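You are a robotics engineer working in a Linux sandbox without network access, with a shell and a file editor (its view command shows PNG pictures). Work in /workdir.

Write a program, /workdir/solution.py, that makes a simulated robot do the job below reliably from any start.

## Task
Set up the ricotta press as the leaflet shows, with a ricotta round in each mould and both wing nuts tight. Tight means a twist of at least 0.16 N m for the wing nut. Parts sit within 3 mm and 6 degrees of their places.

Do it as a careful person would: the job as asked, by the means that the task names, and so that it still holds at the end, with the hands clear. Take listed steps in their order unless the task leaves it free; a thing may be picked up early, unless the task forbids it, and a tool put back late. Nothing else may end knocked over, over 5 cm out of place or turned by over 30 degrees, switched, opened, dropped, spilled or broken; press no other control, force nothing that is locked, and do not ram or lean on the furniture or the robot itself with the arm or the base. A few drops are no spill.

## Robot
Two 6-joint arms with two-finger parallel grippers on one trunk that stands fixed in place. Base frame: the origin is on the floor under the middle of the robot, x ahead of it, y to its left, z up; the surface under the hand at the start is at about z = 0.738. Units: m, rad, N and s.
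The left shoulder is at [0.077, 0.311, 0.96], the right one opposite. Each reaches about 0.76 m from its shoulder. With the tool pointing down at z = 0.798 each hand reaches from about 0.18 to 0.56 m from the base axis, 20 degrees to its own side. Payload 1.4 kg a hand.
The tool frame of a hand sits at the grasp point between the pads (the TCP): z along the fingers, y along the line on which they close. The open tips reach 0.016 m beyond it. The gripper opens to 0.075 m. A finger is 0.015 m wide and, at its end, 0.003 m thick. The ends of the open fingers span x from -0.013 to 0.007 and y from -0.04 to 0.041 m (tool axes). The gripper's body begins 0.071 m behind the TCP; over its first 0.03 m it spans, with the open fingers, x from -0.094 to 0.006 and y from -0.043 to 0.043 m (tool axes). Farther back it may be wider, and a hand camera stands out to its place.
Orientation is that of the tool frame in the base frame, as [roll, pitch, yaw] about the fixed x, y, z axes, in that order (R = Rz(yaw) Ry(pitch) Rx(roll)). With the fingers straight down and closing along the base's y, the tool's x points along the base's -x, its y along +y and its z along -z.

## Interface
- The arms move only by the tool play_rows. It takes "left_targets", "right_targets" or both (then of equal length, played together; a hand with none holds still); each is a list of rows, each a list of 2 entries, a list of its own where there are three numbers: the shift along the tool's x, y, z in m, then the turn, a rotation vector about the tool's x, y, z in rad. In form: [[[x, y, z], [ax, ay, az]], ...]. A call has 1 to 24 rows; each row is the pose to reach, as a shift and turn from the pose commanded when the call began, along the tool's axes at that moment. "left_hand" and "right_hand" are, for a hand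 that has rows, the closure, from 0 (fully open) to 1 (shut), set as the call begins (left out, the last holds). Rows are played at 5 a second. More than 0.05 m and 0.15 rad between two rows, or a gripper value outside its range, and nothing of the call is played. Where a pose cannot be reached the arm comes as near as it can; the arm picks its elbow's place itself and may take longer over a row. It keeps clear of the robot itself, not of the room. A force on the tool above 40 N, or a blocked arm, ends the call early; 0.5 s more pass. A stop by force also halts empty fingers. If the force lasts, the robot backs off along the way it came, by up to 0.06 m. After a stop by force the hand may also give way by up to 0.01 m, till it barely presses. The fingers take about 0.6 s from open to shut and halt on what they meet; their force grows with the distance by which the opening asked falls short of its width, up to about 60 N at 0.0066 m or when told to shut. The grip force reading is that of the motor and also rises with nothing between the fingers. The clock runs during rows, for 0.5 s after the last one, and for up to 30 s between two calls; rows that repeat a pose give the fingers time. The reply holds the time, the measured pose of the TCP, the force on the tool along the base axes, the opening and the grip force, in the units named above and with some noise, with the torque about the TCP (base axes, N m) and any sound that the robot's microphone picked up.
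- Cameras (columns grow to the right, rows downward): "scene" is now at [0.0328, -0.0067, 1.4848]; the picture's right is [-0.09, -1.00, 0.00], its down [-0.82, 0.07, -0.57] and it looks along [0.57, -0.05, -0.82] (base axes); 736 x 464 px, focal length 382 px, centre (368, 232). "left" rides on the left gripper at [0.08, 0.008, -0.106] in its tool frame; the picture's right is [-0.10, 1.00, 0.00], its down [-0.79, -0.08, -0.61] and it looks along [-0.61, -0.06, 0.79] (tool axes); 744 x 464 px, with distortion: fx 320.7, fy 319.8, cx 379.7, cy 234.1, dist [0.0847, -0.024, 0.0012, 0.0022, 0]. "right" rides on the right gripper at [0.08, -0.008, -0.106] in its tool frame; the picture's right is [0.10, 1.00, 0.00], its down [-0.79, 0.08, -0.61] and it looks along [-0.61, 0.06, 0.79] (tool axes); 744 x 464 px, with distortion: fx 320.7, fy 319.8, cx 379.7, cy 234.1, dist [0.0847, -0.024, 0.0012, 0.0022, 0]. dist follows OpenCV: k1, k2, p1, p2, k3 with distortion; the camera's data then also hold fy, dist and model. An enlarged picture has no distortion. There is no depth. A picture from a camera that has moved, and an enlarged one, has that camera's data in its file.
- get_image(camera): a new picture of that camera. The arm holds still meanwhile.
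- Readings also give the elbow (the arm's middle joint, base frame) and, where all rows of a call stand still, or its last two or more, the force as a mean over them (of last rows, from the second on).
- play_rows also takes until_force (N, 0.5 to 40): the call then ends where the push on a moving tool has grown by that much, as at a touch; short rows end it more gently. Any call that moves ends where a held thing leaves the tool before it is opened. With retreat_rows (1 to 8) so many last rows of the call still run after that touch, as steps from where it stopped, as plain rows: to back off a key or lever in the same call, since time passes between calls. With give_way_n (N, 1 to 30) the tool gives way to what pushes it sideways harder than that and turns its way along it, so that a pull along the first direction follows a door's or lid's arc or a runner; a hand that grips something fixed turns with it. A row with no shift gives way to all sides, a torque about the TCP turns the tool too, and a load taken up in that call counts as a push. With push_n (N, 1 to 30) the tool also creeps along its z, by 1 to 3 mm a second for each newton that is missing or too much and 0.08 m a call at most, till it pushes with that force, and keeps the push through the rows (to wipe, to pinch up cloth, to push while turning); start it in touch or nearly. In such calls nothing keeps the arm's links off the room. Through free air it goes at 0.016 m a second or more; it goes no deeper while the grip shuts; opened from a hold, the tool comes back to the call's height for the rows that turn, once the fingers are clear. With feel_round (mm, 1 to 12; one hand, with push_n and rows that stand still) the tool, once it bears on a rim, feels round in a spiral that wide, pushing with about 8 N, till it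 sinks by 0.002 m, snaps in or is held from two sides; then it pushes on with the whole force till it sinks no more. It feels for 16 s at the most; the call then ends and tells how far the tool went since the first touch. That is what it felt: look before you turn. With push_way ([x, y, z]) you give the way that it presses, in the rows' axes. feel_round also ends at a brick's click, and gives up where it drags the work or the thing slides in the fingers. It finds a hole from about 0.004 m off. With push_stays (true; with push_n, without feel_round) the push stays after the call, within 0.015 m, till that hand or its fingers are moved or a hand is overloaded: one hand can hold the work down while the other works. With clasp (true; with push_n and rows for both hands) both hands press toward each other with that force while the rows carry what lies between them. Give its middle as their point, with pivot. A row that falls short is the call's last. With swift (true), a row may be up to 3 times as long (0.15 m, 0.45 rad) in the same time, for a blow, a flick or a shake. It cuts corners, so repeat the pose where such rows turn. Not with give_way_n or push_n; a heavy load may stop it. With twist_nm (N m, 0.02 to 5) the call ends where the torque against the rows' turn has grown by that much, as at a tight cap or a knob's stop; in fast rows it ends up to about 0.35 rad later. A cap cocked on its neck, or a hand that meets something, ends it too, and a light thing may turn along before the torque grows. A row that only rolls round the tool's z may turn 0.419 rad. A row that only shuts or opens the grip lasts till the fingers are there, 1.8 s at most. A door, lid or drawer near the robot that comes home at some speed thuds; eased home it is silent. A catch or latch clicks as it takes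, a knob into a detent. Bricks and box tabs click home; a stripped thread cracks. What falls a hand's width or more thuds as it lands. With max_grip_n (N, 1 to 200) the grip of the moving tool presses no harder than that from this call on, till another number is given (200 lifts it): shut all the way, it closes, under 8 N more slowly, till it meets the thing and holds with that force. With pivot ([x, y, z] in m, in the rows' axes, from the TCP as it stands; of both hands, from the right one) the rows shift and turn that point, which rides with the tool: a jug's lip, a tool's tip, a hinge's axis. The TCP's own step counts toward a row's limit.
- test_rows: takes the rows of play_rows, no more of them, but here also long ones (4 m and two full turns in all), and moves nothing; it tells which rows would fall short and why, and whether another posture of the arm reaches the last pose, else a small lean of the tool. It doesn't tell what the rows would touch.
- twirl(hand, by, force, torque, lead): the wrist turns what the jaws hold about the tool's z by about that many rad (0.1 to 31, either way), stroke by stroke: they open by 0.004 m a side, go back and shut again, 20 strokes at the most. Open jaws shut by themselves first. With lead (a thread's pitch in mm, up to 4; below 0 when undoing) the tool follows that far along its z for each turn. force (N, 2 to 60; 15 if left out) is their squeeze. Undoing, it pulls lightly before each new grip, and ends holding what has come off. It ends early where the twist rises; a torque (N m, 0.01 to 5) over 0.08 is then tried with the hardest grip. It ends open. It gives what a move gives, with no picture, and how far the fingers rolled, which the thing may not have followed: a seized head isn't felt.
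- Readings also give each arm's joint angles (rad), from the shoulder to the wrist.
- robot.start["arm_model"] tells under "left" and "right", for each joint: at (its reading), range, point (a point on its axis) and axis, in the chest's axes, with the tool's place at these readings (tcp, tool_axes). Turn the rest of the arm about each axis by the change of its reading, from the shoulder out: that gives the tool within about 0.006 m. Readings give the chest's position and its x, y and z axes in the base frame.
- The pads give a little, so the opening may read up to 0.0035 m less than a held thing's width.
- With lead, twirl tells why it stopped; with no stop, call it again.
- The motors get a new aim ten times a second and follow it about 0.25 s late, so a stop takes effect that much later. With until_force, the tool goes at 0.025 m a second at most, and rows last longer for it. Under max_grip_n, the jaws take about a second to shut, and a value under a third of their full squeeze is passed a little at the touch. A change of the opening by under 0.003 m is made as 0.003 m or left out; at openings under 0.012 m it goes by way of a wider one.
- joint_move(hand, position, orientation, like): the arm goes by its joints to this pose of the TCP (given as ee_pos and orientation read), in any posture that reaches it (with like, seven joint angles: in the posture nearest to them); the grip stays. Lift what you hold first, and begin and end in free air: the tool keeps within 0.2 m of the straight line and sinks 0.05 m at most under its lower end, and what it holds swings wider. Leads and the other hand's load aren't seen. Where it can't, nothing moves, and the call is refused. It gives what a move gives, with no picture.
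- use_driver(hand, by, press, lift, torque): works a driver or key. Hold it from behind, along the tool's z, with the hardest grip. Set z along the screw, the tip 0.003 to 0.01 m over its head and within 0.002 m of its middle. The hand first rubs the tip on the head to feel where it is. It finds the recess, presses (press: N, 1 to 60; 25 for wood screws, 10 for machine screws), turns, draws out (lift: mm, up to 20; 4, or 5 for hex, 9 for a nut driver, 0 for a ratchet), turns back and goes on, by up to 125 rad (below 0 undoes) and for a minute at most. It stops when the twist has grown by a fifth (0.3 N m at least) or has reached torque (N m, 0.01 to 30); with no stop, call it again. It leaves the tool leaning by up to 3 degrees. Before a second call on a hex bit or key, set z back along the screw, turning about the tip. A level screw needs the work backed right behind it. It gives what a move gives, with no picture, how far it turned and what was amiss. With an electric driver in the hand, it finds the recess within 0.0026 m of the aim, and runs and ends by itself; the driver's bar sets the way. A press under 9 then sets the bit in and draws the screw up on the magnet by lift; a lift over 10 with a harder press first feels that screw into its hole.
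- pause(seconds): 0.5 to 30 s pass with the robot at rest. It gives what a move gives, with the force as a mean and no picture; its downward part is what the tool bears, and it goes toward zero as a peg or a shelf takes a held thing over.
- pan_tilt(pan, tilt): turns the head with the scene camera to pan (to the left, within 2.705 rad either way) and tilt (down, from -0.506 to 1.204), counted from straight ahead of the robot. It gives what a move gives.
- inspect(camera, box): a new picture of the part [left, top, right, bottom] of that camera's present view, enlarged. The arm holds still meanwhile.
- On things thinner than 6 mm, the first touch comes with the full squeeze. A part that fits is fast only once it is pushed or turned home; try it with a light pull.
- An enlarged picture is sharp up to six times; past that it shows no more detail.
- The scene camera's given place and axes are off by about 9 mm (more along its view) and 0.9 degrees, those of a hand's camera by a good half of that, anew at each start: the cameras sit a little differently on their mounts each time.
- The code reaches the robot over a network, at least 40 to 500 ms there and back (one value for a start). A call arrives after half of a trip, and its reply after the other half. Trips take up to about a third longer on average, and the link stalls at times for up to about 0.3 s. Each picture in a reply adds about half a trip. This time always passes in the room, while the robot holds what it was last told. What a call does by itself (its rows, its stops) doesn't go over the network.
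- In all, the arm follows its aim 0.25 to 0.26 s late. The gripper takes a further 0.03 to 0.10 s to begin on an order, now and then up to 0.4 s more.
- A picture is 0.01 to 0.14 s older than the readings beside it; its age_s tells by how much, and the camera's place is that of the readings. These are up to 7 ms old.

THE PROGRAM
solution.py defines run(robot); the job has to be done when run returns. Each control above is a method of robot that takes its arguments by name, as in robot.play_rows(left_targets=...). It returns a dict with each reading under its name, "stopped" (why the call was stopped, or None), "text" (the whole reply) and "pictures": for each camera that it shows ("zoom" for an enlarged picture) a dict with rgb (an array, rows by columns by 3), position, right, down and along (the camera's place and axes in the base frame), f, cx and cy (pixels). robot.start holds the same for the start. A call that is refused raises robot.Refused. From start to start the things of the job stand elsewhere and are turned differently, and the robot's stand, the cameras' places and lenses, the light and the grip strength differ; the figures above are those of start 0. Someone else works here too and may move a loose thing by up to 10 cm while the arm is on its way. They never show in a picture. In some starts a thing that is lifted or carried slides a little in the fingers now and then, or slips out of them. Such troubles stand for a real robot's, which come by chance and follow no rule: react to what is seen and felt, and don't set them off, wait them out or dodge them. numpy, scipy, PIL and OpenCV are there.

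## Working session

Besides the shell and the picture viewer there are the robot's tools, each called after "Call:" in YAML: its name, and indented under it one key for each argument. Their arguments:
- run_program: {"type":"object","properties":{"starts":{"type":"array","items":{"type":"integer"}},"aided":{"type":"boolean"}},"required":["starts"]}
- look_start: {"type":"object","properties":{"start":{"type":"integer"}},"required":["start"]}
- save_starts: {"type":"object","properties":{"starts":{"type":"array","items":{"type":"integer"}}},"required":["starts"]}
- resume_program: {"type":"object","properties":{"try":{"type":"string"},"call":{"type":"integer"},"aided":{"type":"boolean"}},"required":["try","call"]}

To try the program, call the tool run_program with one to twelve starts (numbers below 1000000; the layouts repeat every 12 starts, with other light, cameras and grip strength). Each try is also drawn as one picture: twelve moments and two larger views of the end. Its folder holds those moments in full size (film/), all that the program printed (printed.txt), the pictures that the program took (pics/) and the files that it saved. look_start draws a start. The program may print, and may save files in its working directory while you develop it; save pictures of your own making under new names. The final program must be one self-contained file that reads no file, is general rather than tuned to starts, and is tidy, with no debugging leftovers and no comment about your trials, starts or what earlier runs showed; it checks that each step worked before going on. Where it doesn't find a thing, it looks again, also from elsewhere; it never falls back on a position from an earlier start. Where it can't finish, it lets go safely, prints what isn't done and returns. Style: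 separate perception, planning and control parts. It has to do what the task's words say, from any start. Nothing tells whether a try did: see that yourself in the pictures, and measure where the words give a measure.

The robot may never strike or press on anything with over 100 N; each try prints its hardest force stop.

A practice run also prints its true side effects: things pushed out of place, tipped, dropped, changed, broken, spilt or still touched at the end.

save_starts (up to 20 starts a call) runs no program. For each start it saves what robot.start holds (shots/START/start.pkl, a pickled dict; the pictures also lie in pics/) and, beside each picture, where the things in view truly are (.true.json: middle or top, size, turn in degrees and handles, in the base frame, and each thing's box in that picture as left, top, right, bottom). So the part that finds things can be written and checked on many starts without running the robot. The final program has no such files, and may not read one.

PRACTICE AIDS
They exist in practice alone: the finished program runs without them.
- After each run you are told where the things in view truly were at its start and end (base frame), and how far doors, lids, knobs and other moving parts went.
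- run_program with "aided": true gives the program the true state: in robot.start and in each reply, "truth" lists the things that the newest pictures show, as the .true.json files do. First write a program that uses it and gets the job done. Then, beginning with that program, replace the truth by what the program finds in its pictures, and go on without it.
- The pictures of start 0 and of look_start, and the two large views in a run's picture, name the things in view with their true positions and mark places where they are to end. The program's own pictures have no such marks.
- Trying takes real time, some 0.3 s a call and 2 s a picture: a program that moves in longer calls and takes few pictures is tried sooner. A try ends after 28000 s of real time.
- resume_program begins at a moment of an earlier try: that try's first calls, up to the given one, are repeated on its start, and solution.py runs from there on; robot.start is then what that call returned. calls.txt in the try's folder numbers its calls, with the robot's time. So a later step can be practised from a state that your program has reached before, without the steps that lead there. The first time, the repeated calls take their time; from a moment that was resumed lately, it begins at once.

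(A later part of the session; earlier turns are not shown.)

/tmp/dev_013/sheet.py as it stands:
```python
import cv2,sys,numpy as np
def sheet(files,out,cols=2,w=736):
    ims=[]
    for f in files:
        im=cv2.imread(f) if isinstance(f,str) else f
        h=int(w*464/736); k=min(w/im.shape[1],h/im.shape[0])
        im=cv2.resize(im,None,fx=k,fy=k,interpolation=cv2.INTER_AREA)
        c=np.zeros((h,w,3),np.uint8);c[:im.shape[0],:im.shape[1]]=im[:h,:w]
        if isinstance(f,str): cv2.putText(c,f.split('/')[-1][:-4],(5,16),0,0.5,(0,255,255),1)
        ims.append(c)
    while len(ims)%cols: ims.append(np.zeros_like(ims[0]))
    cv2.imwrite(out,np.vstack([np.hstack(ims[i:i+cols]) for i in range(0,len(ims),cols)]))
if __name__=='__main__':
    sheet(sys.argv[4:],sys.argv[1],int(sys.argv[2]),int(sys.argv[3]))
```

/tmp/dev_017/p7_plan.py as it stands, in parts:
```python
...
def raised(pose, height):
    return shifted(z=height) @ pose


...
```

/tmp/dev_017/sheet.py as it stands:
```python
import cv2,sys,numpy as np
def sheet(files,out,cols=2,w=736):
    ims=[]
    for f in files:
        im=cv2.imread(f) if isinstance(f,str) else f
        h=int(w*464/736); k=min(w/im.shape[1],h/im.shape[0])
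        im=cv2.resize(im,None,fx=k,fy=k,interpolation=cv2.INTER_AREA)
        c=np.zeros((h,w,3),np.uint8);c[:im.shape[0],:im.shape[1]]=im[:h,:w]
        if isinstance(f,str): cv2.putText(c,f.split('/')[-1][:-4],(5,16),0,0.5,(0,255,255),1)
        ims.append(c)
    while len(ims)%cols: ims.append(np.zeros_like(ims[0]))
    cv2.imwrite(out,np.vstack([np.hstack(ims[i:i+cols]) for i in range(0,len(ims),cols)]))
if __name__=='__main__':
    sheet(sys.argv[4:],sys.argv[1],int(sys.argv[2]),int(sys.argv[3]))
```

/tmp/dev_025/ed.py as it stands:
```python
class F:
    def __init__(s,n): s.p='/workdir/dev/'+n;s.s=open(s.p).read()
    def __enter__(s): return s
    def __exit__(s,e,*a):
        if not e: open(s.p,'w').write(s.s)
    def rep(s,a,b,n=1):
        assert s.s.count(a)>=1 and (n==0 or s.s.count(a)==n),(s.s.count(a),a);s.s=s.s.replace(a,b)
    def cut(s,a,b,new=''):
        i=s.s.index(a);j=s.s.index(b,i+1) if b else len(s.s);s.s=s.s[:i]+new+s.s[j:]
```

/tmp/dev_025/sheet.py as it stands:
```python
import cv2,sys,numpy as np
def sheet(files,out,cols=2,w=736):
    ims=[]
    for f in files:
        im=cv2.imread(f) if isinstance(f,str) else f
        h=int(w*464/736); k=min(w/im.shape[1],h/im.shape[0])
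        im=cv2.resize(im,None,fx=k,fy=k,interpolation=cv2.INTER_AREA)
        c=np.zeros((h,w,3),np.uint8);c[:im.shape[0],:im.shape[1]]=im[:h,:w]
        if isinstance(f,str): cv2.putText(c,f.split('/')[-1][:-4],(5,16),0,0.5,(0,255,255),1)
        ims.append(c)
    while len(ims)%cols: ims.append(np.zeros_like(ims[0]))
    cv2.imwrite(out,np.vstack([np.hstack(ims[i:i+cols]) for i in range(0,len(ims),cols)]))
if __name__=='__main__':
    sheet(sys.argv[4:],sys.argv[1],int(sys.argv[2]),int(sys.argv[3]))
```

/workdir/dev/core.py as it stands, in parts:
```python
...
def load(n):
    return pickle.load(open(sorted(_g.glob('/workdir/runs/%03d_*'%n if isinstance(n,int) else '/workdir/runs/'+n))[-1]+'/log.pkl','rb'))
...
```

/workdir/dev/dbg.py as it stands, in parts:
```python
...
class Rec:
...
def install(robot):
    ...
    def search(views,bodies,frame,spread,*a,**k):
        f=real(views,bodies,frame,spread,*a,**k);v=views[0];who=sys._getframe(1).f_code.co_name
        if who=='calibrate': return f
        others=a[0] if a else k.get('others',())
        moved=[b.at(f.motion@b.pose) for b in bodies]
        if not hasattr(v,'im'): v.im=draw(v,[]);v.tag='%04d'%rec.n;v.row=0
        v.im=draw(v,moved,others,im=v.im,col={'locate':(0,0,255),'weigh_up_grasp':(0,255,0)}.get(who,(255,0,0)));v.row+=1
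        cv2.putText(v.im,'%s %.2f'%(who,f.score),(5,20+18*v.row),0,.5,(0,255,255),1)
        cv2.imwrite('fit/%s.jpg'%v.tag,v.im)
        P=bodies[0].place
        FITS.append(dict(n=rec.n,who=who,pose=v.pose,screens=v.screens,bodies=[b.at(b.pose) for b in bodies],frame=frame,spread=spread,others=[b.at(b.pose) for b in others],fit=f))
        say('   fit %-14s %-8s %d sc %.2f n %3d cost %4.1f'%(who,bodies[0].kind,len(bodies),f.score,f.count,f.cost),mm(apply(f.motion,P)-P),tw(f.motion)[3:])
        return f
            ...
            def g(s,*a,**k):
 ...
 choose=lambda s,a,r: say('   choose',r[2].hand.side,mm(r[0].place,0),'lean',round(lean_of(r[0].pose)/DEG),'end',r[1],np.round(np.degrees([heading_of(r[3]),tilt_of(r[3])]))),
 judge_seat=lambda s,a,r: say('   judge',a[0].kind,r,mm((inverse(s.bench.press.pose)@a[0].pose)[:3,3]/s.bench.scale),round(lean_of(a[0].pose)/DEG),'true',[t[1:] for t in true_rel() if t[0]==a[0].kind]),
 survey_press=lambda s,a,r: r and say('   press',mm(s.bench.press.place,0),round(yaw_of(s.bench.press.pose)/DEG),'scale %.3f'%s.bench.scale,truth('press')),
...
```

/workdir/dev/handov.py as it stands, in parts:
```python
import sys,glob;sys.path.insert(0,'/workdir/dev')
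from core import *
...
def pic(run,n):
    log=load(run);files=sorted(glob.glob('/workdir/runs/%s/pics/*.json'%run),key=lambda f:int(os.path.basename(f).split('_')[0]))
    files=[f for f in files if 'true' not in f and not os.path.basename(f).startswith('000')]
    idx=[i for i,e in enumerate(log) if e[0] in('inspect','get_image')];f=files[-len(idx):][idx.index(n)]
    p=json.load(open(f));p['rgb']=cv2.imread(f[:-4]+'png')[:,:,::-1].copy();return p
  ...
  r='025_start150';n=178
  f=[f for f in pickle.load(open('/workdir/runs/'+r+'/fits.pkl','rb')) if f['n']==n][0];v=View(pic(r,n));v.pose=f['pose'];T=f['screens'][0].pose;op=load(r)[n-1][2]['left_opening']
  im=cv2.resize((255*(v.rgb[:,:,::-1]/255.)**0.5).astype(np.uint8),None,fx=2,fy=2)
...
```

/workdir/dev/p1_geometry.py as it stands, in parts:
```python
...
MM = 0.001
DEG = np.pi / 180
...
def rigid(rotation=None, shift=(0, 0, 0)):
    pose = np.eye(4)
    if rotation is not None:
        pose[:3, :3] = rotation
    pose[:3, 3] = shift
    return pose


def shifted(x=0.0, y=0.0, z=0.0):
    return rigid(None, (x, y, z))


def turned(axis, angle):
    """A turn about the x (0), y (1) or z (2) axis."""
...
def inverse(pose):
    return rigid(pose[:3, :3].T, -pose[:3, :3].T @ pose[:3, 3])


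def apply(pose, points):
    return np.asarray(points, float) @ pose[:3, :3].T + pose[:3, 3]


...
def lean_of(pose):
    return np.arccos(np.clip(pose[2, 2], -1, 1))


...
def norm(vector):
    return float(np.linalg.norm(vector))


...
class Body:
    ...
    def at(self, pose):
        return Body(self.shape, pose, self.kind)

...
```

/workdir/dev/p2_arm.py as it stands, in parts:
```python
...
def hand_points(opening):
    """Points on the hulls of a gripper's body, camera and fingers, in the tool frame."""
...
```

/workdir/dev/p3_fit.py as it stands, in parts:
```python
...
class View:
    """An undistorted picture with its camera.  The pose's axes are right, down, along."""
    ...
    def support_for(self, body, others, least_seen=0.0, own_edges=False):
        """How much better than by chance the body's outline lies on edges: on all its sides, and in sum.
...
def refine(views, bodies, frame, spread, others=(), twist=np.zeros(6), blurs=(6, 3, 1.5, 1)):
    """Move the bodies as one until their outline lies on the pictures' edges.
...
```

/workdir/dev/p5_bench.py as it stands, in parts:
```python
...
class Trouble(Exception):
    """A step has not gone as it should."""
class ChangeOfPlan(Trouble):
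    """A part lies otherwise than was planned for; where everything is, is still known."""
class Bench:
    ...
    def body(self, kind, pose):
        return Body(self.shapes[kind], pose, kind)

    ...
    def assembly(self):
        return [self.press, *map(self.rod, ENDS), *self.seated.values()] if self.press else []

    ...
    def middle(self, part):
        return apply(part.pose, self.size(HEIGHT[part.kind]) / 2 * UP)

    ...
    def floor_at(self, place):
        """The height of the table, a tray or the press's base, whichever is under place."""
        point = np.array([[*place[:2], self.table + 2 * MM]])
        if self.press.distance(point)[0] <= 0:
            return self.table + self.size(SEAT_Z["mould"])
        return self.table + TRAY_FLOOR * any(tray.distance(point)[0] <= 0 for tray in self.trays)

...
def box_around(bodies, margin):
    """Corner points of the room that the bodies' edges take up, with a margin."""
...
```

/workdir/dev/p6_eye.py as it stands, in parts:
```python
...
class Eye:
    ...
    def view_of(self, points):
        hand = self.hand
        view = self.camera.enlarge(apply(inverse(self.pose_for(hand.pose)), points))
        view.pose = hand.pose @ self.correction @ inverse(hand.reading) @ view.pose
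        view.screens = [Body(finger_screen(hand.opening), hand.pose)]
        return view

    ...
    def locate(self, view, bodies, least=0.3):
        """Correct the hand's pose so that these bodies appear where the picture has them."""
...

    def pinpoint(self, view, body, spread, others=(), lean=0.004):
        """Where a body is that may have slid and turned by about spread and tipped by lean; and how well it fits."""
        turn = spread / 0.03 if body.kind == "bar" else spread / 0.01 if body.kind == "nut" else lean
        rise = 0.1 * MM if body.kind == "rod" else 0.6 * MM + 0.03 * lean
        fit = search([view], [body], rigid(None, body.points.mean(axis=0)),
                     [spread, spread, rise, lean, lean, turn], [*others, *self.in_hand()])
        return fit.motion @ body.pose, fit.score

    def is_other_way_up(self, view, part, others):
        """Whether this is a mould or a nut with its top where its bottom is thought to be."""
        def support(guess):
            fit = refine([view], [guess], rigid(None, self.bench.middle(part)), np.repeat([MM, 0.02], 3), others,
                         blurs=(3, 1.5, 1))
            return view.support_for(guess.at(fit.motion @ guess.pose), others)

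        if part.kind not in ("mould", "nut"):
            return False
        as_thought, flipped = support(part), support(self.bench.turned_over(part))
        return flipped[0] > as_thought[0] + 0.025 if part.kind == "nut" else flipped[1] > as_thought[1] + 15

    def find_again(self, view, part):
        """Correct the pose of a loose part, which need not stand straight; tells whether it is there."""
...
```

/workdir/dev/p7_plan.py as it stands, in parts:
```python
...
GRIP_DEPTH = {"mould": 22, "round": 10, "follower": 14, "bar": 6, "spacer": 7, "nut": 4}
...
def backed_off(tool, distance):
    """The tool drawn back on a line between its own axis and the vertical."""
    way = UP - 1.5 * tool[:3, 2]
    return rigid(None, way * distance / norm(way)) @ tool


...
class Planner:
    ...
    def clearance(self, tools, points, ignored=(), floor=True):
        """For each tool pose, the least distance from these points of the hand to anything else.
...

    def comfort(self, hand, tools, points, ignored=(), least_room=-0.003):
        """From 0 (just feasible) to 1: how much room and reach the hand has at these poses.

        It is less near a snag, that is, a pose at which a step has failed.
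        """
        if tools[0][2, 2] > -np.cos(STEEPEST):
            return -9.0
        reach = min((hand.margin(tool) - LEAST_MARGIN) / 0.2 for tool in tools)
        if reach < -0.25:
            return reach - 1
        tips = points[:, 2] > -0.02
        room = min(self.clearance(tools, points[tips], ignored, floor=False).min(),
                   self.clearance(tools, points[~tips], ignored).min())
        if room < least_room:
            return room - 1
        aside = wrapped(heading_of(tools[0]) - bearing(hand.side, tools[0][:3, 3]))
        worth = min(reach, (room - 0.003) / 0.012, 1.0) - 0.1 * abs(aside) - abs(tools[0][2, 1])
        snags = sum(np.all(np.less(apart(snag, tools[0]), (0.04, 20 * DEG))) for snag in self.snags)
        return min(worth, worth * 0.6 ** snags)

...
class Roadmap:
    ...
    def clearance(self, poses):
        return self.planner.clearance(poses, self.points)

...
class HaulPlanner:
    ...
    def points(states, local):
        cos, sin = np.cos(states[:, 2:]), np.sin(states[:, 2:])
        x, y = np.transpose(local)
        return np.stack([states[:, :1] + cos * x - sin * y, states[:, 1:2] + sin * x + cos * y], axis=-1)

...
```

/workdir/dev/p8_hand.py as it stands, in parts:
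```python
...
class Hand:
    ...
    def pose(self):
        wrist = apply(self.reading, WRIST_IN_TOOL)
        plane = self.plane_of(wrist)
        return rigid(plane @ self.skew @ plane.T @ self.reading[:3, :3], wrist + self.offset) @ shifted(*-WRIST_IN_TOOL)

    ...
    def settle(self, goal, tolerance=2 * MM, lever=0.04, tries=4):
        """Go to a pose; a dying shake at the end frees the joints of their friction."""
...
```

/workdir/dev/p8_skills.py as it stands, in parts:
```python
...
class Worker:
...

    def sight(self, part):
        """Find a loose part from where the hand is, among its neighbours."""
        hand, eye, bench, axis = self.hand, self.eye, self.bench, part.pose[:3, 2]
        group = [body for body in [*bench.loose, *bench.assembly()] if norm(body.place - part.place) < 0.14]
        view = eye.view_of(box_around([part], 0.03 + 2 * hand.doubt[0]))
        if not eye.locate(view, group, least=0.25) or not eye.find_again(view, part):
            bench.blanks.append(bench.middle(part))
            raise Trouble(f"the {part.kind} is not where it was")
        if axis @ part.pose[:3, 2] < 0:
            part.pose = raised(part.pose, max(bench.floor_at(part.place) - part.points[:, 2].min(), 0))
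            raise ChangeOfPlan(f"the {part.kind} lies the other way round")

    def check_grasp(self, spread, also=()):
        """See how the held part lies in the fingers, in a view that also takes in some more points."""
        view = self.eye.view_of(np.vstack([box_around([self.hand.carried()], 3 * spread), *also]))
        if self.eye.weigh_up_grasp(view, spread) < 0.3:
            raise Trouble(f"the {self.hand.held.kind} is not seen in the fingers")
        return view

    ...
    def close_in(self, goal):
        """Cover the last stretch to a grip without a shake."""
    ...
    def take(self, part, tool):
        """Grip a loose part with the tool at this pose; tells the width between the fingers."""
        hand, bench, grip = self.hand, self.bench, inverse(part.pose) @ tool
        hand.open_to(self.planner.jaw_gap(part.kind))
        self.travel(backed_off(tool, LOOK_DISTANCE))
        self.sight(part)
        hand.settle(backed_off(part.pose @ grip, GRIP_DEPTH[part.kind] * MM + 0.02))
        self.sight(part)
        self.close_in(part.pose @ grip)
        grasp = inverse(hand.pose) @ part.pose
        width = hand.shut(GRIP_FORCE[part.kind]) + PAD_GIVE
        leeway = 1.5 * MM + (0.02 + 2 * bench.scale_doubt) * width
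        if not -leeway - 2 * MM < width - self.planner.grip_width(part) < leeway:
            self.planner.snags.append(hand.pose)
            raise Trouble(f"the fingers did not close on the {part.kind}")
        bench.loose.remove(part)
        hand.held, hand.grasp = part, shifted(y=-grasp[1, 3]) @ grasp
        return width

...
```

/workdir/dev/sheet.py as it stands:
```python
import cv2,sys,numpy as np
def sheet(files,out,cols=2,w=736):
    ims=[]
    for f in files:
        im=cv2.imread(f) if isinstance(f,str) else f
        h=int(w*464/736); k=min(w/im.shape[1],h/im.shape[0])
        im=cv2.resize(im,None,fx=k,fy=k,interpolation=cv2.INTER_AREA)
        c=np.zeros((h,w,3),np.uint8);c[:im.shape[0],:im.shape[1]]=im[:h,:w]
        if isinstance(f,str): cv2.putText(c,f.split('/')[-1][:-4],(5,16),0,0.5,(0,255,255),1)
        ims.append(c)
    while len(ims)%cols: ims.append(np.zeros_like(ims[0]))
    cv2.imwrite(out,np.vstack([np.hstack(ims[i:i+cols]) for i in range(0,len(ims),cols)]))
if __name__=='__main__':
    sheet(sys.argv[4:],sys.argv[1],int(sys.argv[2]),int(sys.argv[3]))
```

View /tmp/a.png

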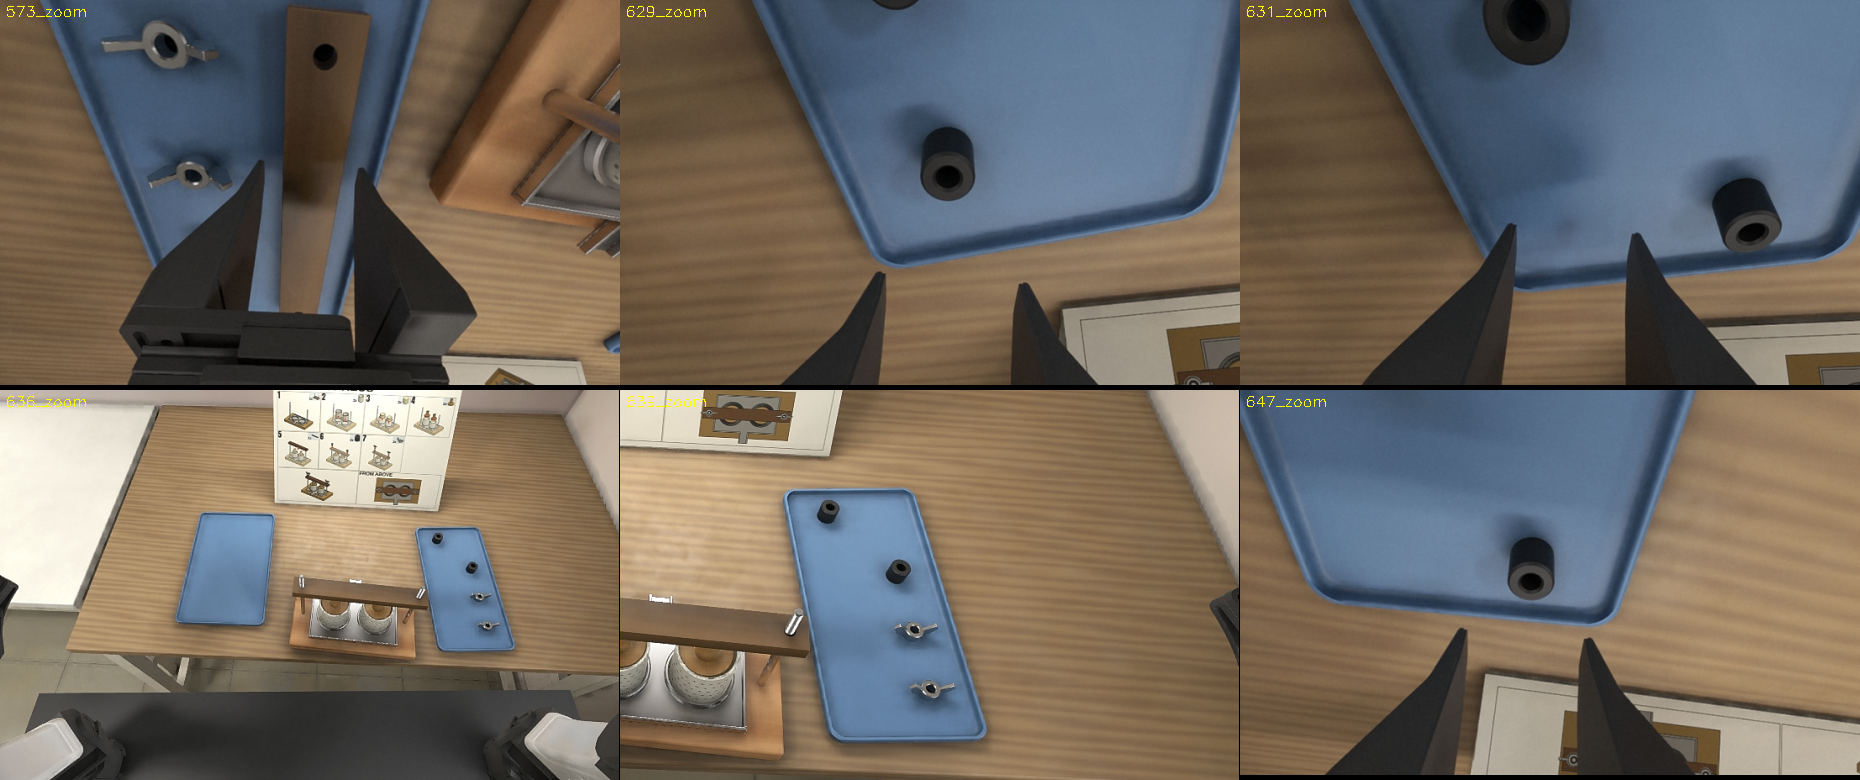

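```bash
cd /workdir/runs/035_start211 && cat > /tmp/al.py <<'E'
import json,glob,sys,os
os.chdir('/workdir/runs/'+sys.argv[1]);a,b=int(sys.argv[2]),int(sys.argv[3])
calls=[l.split() for l in open('calls.txt')]
ins=[c for c in calls if c[3]=='inspect']
fs=sorted(glob.glob('pics/*zoom.json'),key=lambda f:int(f[5:].split('_')[0]))
print(len(ins),len(fs))
for c,f in zip(ins,fs):
    n=int(f[5:].split('_')[0]);j=json.load(open(f))
    if a<=n<=b or (a==b and j['position'][2]>1.4): print(n,'call',c[0],c[1],j['position'],j['along'],round(j['f']))
E
python3 /tmp/al.py 035_start211 0 0 | cut -c1-40 | tr '\n' ';'; echo; python3 /tmp/al.py 035_start211 620 650; sed -n '700,730p' calls.txt | tr '\n' ';'
```

```text
197 197;18 call 15 24.2 [0.0356, 0.0, 1.4741] [0;19 call 16 25.6 [0.0356, 0.0, 1.4741] [0;20 call 17 26.2 [0.0356, 0.0, 1.4741] [0;21 call 18 26.8 [0.0356, 0.0, 1.4741] [0;22 call 19 27.4 [0.0356, 0.0, 1.4741] [0;23 call 20 28.3 [0.0356, 0.0, 1.4741] [0;24 call 21 29.2 [0.0356, 0.0, 1.4741] [0;26 call 22 30.3 [0.0356, 0.0, 1.4741] [0;27 call 23 31.1 [0.0356, 0.0, 1.4741] [0;28 call 24 32.6 [0.0356, 0.0, 1.4741] [0;29 call 25 34.1 [0.0356, 0.0, 1.4741] [0;30 call 26 34.9 [0.0356, 0.0, 1.4741] [0;32 call 27 36.0 [0.0356, 0.0, 1.4741] [0;33 call 28 36.8 [0.0356, 0.0, 1.4741] [0;34 call 29 39.1 [0.0356, 0.0, 1.4741] [0;35 call 30 40.2 [0.0356, 0.0, 1.4741] [0;81 call 64 108.0 [0.0356, 0.0, 1.4741] [;123 call 98 176.2 [0.0356, 0.0, 1.4741] ;164 call 133 245.9 [0.0356, 0.0, 1.4741];202 call 167 314.2 [0.0356, 0.0, 1.4741];238 call 200 379.4 [0.0356, 0.0, 1.4741];275 call 234 449.2 [0.0356, 0.0, 1.4741];276 call 235 451.3 [0.0356, 0.0, 1.4741];278 call 236 452.3 [0.0356, 0.0, 1.4741];279 call 237 453.0 [0.0356, 0.0, 1.4741];280 call 238 453.6 [0.0356, 0.0, 1.4741];281 call 239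 454.2 [0.0356, 0.0, 1.4741];282 call 240 455.2 [0.0356, 0.0, 1.4741];283 call 241 456.1 [0.0356, 0.0, 1.4741];284 call 242 457.4 [0.0356, 0.0, 1.4741];285 call 243 458.2 [0.0356, 0.0, 1.4741];286 call 244 460.1 [0.0356, 0.0, 1.4741];287 call 245 461.8 [0.0356, 0.0, 1.4741];288 call 246 462.6 [0.0356, 0.0, 1.4741];289 call 247 463.8 [0.0356, 0.0, 1.4741];290 call 248 464.7 [0.0356, 0.0, 1.4741];291 call 249 467.5 [0.0356, 0.0, 1.4741];292 call 250 468.7 [0.0356, 0.0, 1.4741];635 call 575 1225.8 [0.0356, 0.0, 1.4741;636 call 576 1226.8 [0.0356, 0.0, 1.4741;637 call 577 1227.5 [0.0356, 0.0, 1.4741;638 call 578 1228.1 [0.0356, 0.0, 1.4741;639 call 579 1228.8 [0.0356, 0.0, 1.4741;640 call 580 1229.7 [0.0356, 0.0, 1.4741;641 call 581 1230.5 [0.0356, 0.0, 1.4741;642 call 582 1233.4 [0.0356, 0.0, 1.4741;643 call 583 1234.4 [0.0356, 0.0, 1.4741;818 call 753 1589.5 [0.0355, 0.0002, 1.4;819 call 754 1590.5 [0.0355, 0.0002, 1.4;820 call 755 1591.2 [0.0355, 0.0002, 1.4;821 call 756 1591.7 [0.0355, 0.0002, 1.4;822 call 757 1592.4 [0.0355, 0.0002, 1.4;823 call 758 1596.0 [0.0355, 0.0002, 1.4;
197 197
621 call 562 1190.0 [0.3343, -0.2321, 1.0183] [-0.0538, 0.5781, -0.8142] 330
622 call 563 1191.0 [0.3343, -0.2321, 1.0183] [-0.0538, 0.5781, -0.8142] 347
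629 call 569 1211.9 [0.4238, -0.369, 0.9237] [0.7404, -0.0984, -0.6649] 563
631 call 571 1216.8 [0.422, -0.3704, 0.8735] [0.7373, -0.0918, -0.6693] 488
635 call 575 1225.8 [0.0356, 0.0, 1.4741] [0.5403, 0.0002, -0.8415] 1430
636 call 576 1226.8 [0.0356, 0.0, 1.4741] [0.5403, 0.0002, -0.8415] 451
637 call 577 1227.5 [0.0356, 0.0, 1.4741] [0.5403, 0.0002, -0.8415] 921
638 call 578 1228.1 [0.0356, 0.0, 1.4741] [0.5403, 0.0002, -0.8415] 920
639 call 579 1228.8 [0.0356, 0.0, 1.4741] [0.5403, 0.0002, -0.8415] 920
640 call 580 1229.7 [0.0356, 0.0, 1.4741] [0.5403, 0.0002, -0.8415] 1572
641 call 581 1230.5 [0.0356, 0.0, 1.4741] [0.5403, 0.0002, -0.8415] 1572
642 call 582 1233.4 [0.0356, 0.0, 1.4741] [0.5403, 0.0002, -0.8415] 1572
643 call 583 1234.4 [0.0356, 0.0, 1.4741] [0.5403, 0.0002, -0.8415] 1572
647 call 587 1250.9 [0.422, -0.3365, 0.9105] [0.7609, 0.1105, -0.6394] 493
650 call 590 1258.2 [0.4358, -0.3362, 0.8753] [0.7504, 0.1167, -0.6506] 508
700 1484.7 s play_rows;701 1485.1 s inspect;702 1488.9 s play_rows;703 1491.8 s play_rows;704 1492.2 s inspect;705 1495.7 s play_rows;706 1496.1 s inspect;707 1497.4 s inspect;708 1500.7 s play_rows;709 1503.4 s play_rows;710 1506.1 s play_rows;711 1507.4 s play_rows;712 1508.8 s play_rows;713 1510.1 s play_rows;714 1511.6 s play_rows;715 1512.9 s play_rows;716 1514.2 s play_rows;717 1515.5 s play_rows;718 1516.9 s play_rows;719 1518.2 s play_rows;720 1519.5 s play_rows;721 1525.3 s play_rows;722 1526.6 s play_rows;723 1528.1 s play_rows;724 1529.6 s play_rows;725 1531.3 s play_rows;726 1532.9 s play_rows;727 1534.2 s play_rows;728 1535.7 s play_rows;729 1537.7 s play_rows;730 1538.1 s inspect;
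```

```bash
cd /workdir/runs/035_start211 && python3 /tmp/al.py 035_start211 790 845; sed -n '730,765p' calls.txt | tr '\n' ';'; python3 ../../dev/sheet.py /tmp/a.png 3 620 $(ls pics/*zoom.png | sort -V | awk -F'[/_]' '$2>=794 && $2<=818')
```

```text
197 197
794 call 730 1538.1 [0.2907, -0.0855, 1.0429] [0.4155, 0.6177, -0.6677] 510
795 call 731 1539.1 [0.2907, -0.0855, 1.0429] [0.4155, 0.6177, -0.6677] 734
800 call 736 1556.6 [0.3888, -0.3094, 0.9559] [0.0592, -0.5543, -0.8302] 530
805 call 740 1564.4 [0.393, -0.4087, 0.974] [-0.0038, -0.0884, -0.996] 575
810 call 745 1579.2 [0.3938, -0.4448, 0.9092] [-0.0067, 0.2863, -0.9582] 481
818 call 753 1589.5 [0.0355, 0.0002, 1.4741] [0.5403, 0.0002, -0.8414] 1212
819 call 754 1590.5 [0.0355, 0.0002, 1.4741] [0.5403, 0.0002, -0.8414] 451
820 call 755 1591.2 [0.0355, 0.0002, 1.4741] [0.5403, 0.0002, -0.8414] 921
821 call 756 1591.7 [0.0355, 0.0002, 1.4741] [0.5403, 0.0002, -0.8414] 920
822 call 757 1592.4 [0.0355, 0.0002, 1.4741] [0.5403, 0.0002, -0.8414] 920
823 call 758 1596.0 [0.0355, 0.0002, 1.4741] [0.5403, 0.0002, -0.8414] 1572
827 call 762 1605.7 [0.3787, -0.2881, 0.9109] [0.0405, -0.6121, -0.7898] 437
830 call 765 1612.9 [0.3733, -0.3058, 0.8868] [0.0881, -0.5686, -0.8179] 443
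837 call 772 1625.9 [0.3675, -0.3027, 0.8796] [0.0741, -0.5694, -0.8188] 835
840 call 775 1635.0 [0.1999, -0.2474, 1.08] [0.5467, 0.2927, -0.7845] 402
843 call 778 1641.0 [0.2549, -0.2335, 1.0653] [0.5181, 0.2931, -0.8035] 379
730 1538.1 s inspect;731 1539.1 s inspect;732 1542.3 s play_rows;733 1549.2 s play_rows;734 1553.3 s play_rows;735 1556.2 s play_rows;736 1556.6 s inspect;737 1558.9 s play_rows;738 1561.3 s play_rows;739 1564.0 s play_rows;740 1564.4 s inspect;741 1569.4 s play_rows;742 1572.5 s play_rows;743 1575.6 s play_rows;744 1578.8 s play_rows;745 1579.2 s inspect;746 1581.7 s play_rows;747 1583.0 s play_rows;748 1584.4 s play_rows;749 1585.6 s play_rows;750 1586.7 s play_rows;751 1587.9 s play_rows;752 1589.1 s play_rows;753 1589.5 s inspect;754 1590.5 s inspect;755 1591.2 s inspect;756 1591.7 s inspect;757 1592.4 s inspect;758 1596.0 s inspect;759 1599.1 s play_rows;760 1600.3 s play_rows;761 1605.3 s play_rows;762 1605.7 s inspect;763 1609.7 s play_rows;764 1612.5 s play_rows;765 1612.9 s inspect;
```

View /tmp/a.png

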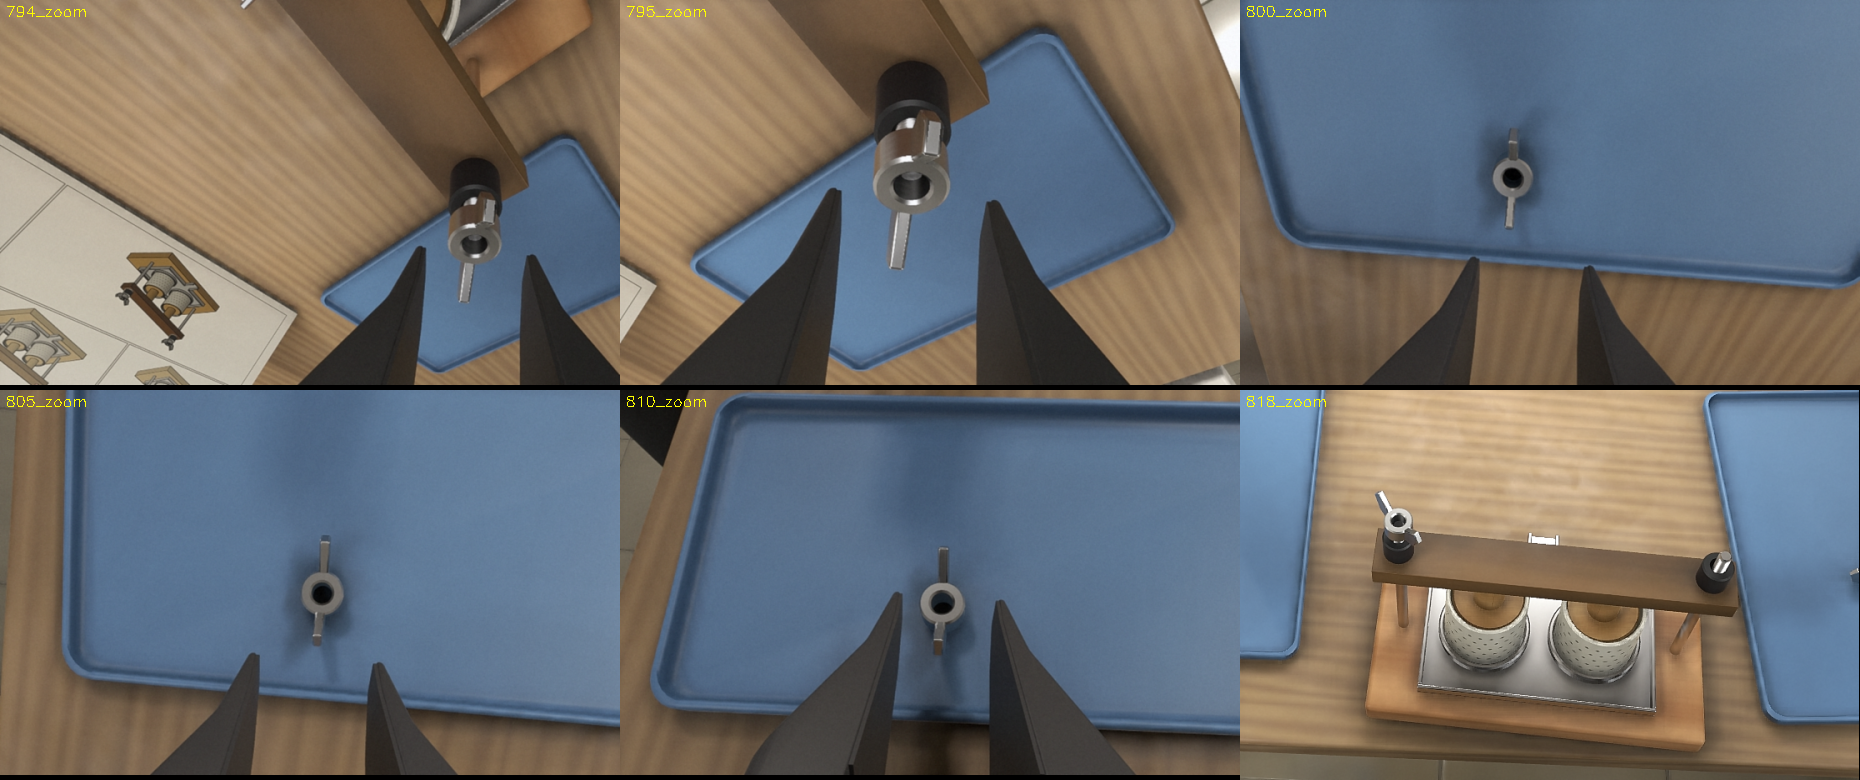

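```bash
cd /workdir && cat > /tmp/nf4.py <<'E'
import sys; sys.path.insert(0,'/workdir/dev')
from handov import *
import dbg,collections,handov,functools
handov.load=functools.lru_cache(1)(load)
out=[]
for d in sorted(glob.glob('/workdir/runs/03[01234]_*')+glob.glob('/workdir/runs/026_*')):
    r=d.split('/')[-1];last={}
    for f in pickle.load(open(d+'/fits.pkl','rb')):
        if f['who'] in('pinpoint','judge_seat','weigh_up_grasp') and f['bodies'][0].kind=='nut' and f['fit'].score>.3: last.setdefault(f['n'],f)
    for n,f in last.items():
        v=View(pic(r,n));v.pose=f['pose'];v.screens=f['screens'];b=f['bodies'][0];others=f['others']
        part=b.at(f['fit'].motion@b.pose); H=b.shape.points[:,2].max()/21.5*12
        mid=apply(part.pose,[0,0,H/2])
        def ev(g):
            fit=refine([v],[g],rigid(None,mid),np.repeat([MM,0.02],3),others,blurs=(3,1.5,1))
            return v.support_for(g.at(fit.motion@g.pose),others)
        a=ev(part);c=ev(part.at(part.pose@shifted(z=H)@turned(0,np.pi)))
        ang=np.degrees(np.arccos(abs((v.eye-mid)@part.pose[:3,2])/norm(v.eye-mid)))
        out.append((round(c[0]-a[0],3),r,n,f['who'],round(ang),round(norm(v.eye-mid),3),round(lean_of(part.pose)/DEG),round(c[1]-a[1])))
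pickle.dump(out,open('/tmp/nf4.pkl','wb'))
out.sort(key=lambda x:-x[0])
for o in out[:32]: print(o)
for who in ('pinpoint','judge_seat','weigh_up_grasp'):
  for lo,hi in((0,25),(25,30),(30,35),(35,45),(45,90)):
    x=[o[0] for o in out if o[3]==who and lo<=o[4]<hi and '205' not in o[1]]
    if x: print(who,lo,hi,len(x),np.round([np.mean(x),np.std(x),max(x)],3))
E
python3 /tmp/nf4.py
```

```text
(0.176, '032_start205', 605, 'weigh_up_grasp', 64, 0.14, 1, 25)
(0.171, '032_start205', 633, 'judge_seat', 56, 0.159, 2, 20)
(0.155, '033_start205', 55, 'pinpoint', 49, 0.2, 7, 14)
(0.143, '032_start205', 587, 'pinpoint', 49, 0.195, 1, 16)
(0.136, '033_start205', 140, 'pinpoint', 26, 0.221, 1, 10)
(0.135, '033_start205', 17, 'pinpoint', 48, 0.196, 0, 17)
(0.133, '032_start205', 590, 'pinpoint', 55, 0.165, 0, 10)
(0.127, '032_start205', 597, 'weigh_up_grasp', 64, 0.141, 1, 35)
(0.125, '034_start205', 19, 'pinpoint', 48, 0.196, 1, 17)
(0.095, '033_start205', 170, 'weigh_up_grasp', 38, 0.142, 1, -1)
(0.065, '033_start205', 153, 'pinpoint', 27, 0.207, 0, -1)
(0.064, '026_start156', 581, 'pinpoint', 5, 0.228, 16, -4)
(0.063, '034_start205', 69, 'judge_seat', 56, 0.171, 1, 9)
(0.051, '034_start205', 129, 'judge_seat', 58, 0.168, 1, 9)
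(0.041, '033_start205', 162, 'weigh_up_grasp', 39, 0.141, 0, -8)
(0.037, '034_start205', 31, 'weigh_up_grasp', 1, 0.138, 174, 53)
(0.035, '033_start205', 194, 'judge_seat', 33, 0.165, 1, -23)
(0.027, '033_start205', 155, 'pinpoint', 34, 0.162, 0, -6)
(-0.05, '030_start190', 569, 'pinpoint', 27, 0.213, 0, -12)
(-0.089, '030_start193', 629, 'pinpoint', 22, 0.221, 0, -16)
(-0.09, '032_start205', 638, 'pinpoint', 26, 0.216, 0, -19)
(-0.093, '030_start189', 562, 'pinpoint', 31, 0.225, 0, -14)
(-0.098, '030_start186', 605, 'pinpoint', 19, 0.209, 0, -22)
(-0.102, '034_start205', 25, 'pinpoint', 3, 0.158, 175, -11)
(-0.103, '026_start162', 604, 'pinpoint', 25, 0.235, 0, -22)
(-0.107, '034_start205', 23, 'pinpoint', 3, 0.223, 175, -6)
(-0.108, '030_start187', 687, 'pinpoint', 22, 0.214, 0, -17)
(-0.109, '030_start182', 627, 'pinpoint', 28, 0.224, 0, -21)
(-0.11, '026_start159', 554, 'pinpoint', 22, 0.229, 3, -20)
(-0.11, '026_start163', 775, 'pinpoint', 20, 0.222, 2, -23)
(-0.118, '030_start192', 557, 'pinpoint', 26, 0.227, 0, -19)
(-0.119, '031_start176', 958, 'pinpoint', 24, 0.2, 0, -21)
pinpoint 0 25 15 [-0.125  0.06   0.064]
pinpoint 25 30 19 [-0.163  0.061 -0.05 ]
pinpoint 30 35 29 [-0.213  0.051 -0.093]
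pinpoint 35 45 40 [-0.244  0.051 -0.151]
pinpoint 45 90 49 [-0.232  0.034 -0.174]
judge_seat 25 30 6 [-0.239  0.041 -0.187]
judge_seat 30 35 13 [-0.284  0.03  -0.228]
judge_seat 35 45 21 [-0.311  0.04  -0.232]
judge_seat 45 90 30 [-0.246  0.03  -0.189]
weigh_up_grasp 30 35 19 [-0.278  0.054 -0.142]
weigh_up_grasp 35 45 49 [-0.314  0.04  -0.234]
weigh_up_grasp 45 90 84 [-0.281  0.047 -0.183]
```

```bash
cd /workdir/dev && python3 - <<'E'
from ed import F
with F('p6_eye.py') as f:
    f.rep('''"""Whether this is a mould or a nut with its top where its bottom is thought to be."""''','''"""Whether this is a mould, or a nut seen aslant, with its top where its bottom is thought to be."""''')
    f.rep('''        if part.kind not in ("mould", "nut"):
            return False
''','''        sight = apply(inverse(part.pose), view.eye)
        if not (part.kind == "mould" or part.kind == "nut" and norm(sight[:2]) > 0.6 * abs(sight[2])):
            return False
''')
with F('p7_plan.py') as f:
    f.rep('''    def comfort(self, hand''','''    def room(self, tools, points, ignored):
        """The least clearance of these points of the hand at these poses; the fingertips may go low."""
        tips = points[:, 2] > -0.02
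        return min(self.clearance(tools, points[tips], ignored, floor=False).min(),
                   self.clearance(tools, points[~tips], ignored).min())

    def comfort(self, hand''')
    f.rep('''        tips = points[:, 2] > -0.02
        room = min(self.clearance(tools, points[tips], ignored, floor=False).min(),
                   self.clearance(tools, points[~tips], ignored).min())
''','''        room = self.room(tools, points, ignored)
''')
with F('p8_skills.py') as f:
    f.cut('    def sight(self, part):','    def check_grasp','''    def sight(self, part, grip):
        """Find a loose part among its neighbours; tells the tool's pose for this grip on it."""
        hand, eye, bench, axis = self.hand, self.eye, self.bench, part.pose[:3, 2]
        group = [body for body in [*bench.loose, *bench.assembly()] if norm(body.place - part.place) < 0.14]
        view = eye.view_of(box_around([part], 0.03 + 2 * hand.doubt[0]))
        if not eye.locate(view, group, least=0.25) or not eye.find_again(view, part):
            bench.blanks.append(bench.middle(part))
            raise Trouble(f"the {part.kind} is not where it was")
        tool = part.pose @ grip
        if axis @ part.pose[:3, 2] < 0 or self.planner.room([tool], hand_points(hand.opening), [part]) < -0.007:
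            part.pose = raised(part.pose, max(bench.floor_at(part.place) - part.points[:, 2].min(), 0))
            raise ChangeOfPlan(f"the {part.kind} cannot be gripped as planned")
        return tool

''')
    f.rep('''        self.sight(part)
        hand.settle(backed_off(part.pose @ grip, GRIP_DEPTH[part.kind] * MM + 0.02))
        self.sight(part)
        self.close_in(part.pose @ grip)
''','''        hand.settle(backed_off(self.sight(part, grip), GRIP_DEPTH[part.kind] * MM + 0.02))
        self.close_in(self.sight(part, grip))
''')
E
grep -n "self.sight(" p*.py; cd ../runs; for s in 216 217 220 212 213; do echo == $s; python3 /tmp/al.py 035_start$s 0 0 | awk '{printf "%s(%s) ",$1,$3}'; echo; done
```

```text
p8_skills.py:160:        hand.settle(backed_off(self.sight(part, grip), GRIP_DEPTH[part.kind] * MM + 0.02))
p8_skills.py:161:        self.close_in(self.sight(part, grip))
== 216
210() 18(15) 19(16) 20(17) 21(18) 22(19) 23(20) 24(21) 25(22) 27(23) 28(24) 29(25) 30(26) 31(27) 32(28) 34(29) 35(30) 78(63) 121(97) 161(131) 162(132) 163(133) 164(134) 165(135) 166(136) 167(137) 168(138) 169(139) 170(140) 171(141) 172(142) 173(143) 174(144) 176(145) 177(146) 178(147) 209(174) 210(175) 211(176) 212(177) 213(178) 214(179) 215(180) 216(181) 217(182) 218(183) 219(184) 220(185) 221(186) 222(187) 224(188) 389(342) 390(343) 391(344) 392(345) 394(346) 395(347) 396(348) 397(349) 398(350) 399(351) 400(352) 401(353) 402(354) 403(355) 
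== 217
185() 18(15) 19(16) 20(17) 21(18) 22(19) 23(20) 24(21) 25(22) 26(23) 27(24) 29(25) 30(26) 31(27) 32(28) 33(29) 34(30) 80(65) 120(98) 121(99) 122(100) 123(101) 124(102) 125(103) 126(104) 128(105) 129(106) 130(107) 131(108) 132(109) 133(110) 134(111) 135(112) 136(113) 137(114) 256(219) 257(220) 258(221) 259(222) 260(223) 261(224) 262(225) 263(226) 264(227) 265(228) 266(229) 267(230) 268(231) 269(232) 
== 220
174() 18(15) 19(16) 20(17) 21(18) 22(19) 23(20) 24(21) 25(22) 26(23) 27(24) 28(25) 30(26) 31(27) 32(28) 33(29) 34(30) 77(64) 120(98) 157(130) 158(131) 159(132) 160(133) 161(134) 162(135) 163(136) 164(137) 165(138) 166(139) 167(140) 169(141) 170(142) 171(143) 172(144) 173(145) 174(146) 713(655) 714(656) 715(657) 716(658) 717(659) 
== 212
181() 19(15) 20(16) 21(17) 22(18) 23(19) 24(20) 25(21) 26(22) 27(23) 28(24) 29(25) 31(26) 32(27) 33(28) 34(29) 35(30) 78(63) 122(98) 123(99) 124(100) 125(101) 126(102) 127(103) 128(104) 129(105) 130(106) 131(107) 132(108) 133(109) 135(110) 136(111) 137(112) 138(113) 139(114) 252(213) 253(214) 254(215) 255(216) 256(217) 257(218) 258(219) 259(220) 260(221) 261(222) 262(223) 263(224) 264(225) 265(226) 
== 213
181() 19(15) 20(16) 21(17) 22(18) 23(19) 24(20) 25(21) 26(22) 27(23) 28(24) 30(25) 31(26) 32(27) 33(28) 34(29) 36(30) 79(63) 123(99) 124(100) 125(101) 126(102) 127(103) 129(104) 130(105) 131(106) 132(107) 133(108) 134(109) 135(110) 136(111) 137(112) 138(113) 139(114) 141(115) 317(273) 318(274) 319(275) 320(276) 321(277) 323(278) 324(279) 325(280) 326(281) 327(282) 328(283) 329(284) 330(285) 
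```

```bash
cd /workdir/runs/035_start216 && python3 /tmp/al.py 035_start216 179 440 | grep -v ", 1.4"; python3 ../../dev/sheet.py /tmp/a.png 4 480 $(ls pics/*zoom.png | sort -V | awk -F'[/_]' '$2>=179 && $2<=209 || $2>=225 && $2<=300')
```

```text
210 210
183 call 151 255.3 [0.4625, 0.3234, 0.8652] [0.9471, -0.3068, -0.094] 552
189 call 156 267.4 [0.4515, 0.3187, 0.8272] [0.9579, -0.2716, -0.0938] 510
195 call 162 279.3 [0.4655, 0.3108, 0.8093] [0.9602, -0.2509, -0.123] 588
200 call 166 298.1 [0.25, -0.0693, 0.8498] [0.802, 0.5942, -0.062] 330
227 call 191 333.3 [0.1141, 0.312, 1.0179] [0.7563, -0.4818, -0.4425] 661
231 call 195 337.8 [0.1149, 0.3098, 1.0156] [0.7583, -0.4802, -0.441] 880
240 call 203 356.8 [0.3107, 0.0598, 0.8375] [0.6752, -0.7317, -0.0932] 540
259 call 221 385.7 [0.2969, 0.064, 0.8537] [0.673, -0.7377, -0.0527] 330
260 call 222 386.4 [0.2969, 0.064, 0.8537] [0.673, -0.7377, -0.0527] 652
265 call 226 397.0 [0.4986, 0.2343, 0.897] [0.915, -0.283, -0.2876] 568
267 call 228 401.6 [0.5068, 0.2305, 0.8598] [0.9173, -0.2684, -0.2943] 522
275 call 235 415.3 [0.5147, 0.2257, 0.8309] [0.9132, -0.2487, -0.3228] 562
279 call 239 428.4 [0.373, 0.1427, 0.8669] [0.2168, -0.93, -0.2971] 330
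283 call 242 434.8 [0.3801, 0.1489, 0.8576] [0.1767, -0.9369, -0.3017] 506
303 call 261 473.5 [0.3741, 0.1583, 0.8481] [0.1921, -0.9349, -0.2987] 575
307 call 265 482.3 [0.3771, 0.1541, 0.8589] [0.1902, -0.9318, -0.309] 505
329 call 285 520.1 [0.3764, 0.1669, 0.8516] [0.1903, -0.9328, -0.3062] 571
333 call 289 528.9 [0.3738, 0.1654, 0.8594] [0.2092, -0.9287, -0.306] 505
354 call 309 568.8 [0.3702, 0.1743, 0.8492] [0.2069, -0.9294, -0.3055] 575
359 call 313 577.6 [0.3692, 0.1714, 0.859] [0.2299, -0.9215, -0.313] 504
381 call 334 619.2 [0.3641, 0.1838, 0.8483] [0.246, -0.9193, -0.3072] 591
405 call 357 655.8 [0.2811, 0.2988, 1.0423] [0.4158, -0.8103, -0.4131] 542
408 call 360 664.1 [0.3574, 0.1845, 0.8726] [0.2438, -0.9094, -0.3368] 330
411 call 363 670.2 [0.363, 0.1874, 0.8642] [0.2453, -0.907, -0.3423] 502
432 call 383 708.7 [0.3626, 0.1936, 0.8526] [0.2367, -0.9091, -0.343] 577
437 call 387 717.5 [0.363, 0.1901, 0.8629] [0.2547, -0.9046, -0.3418] 501
```

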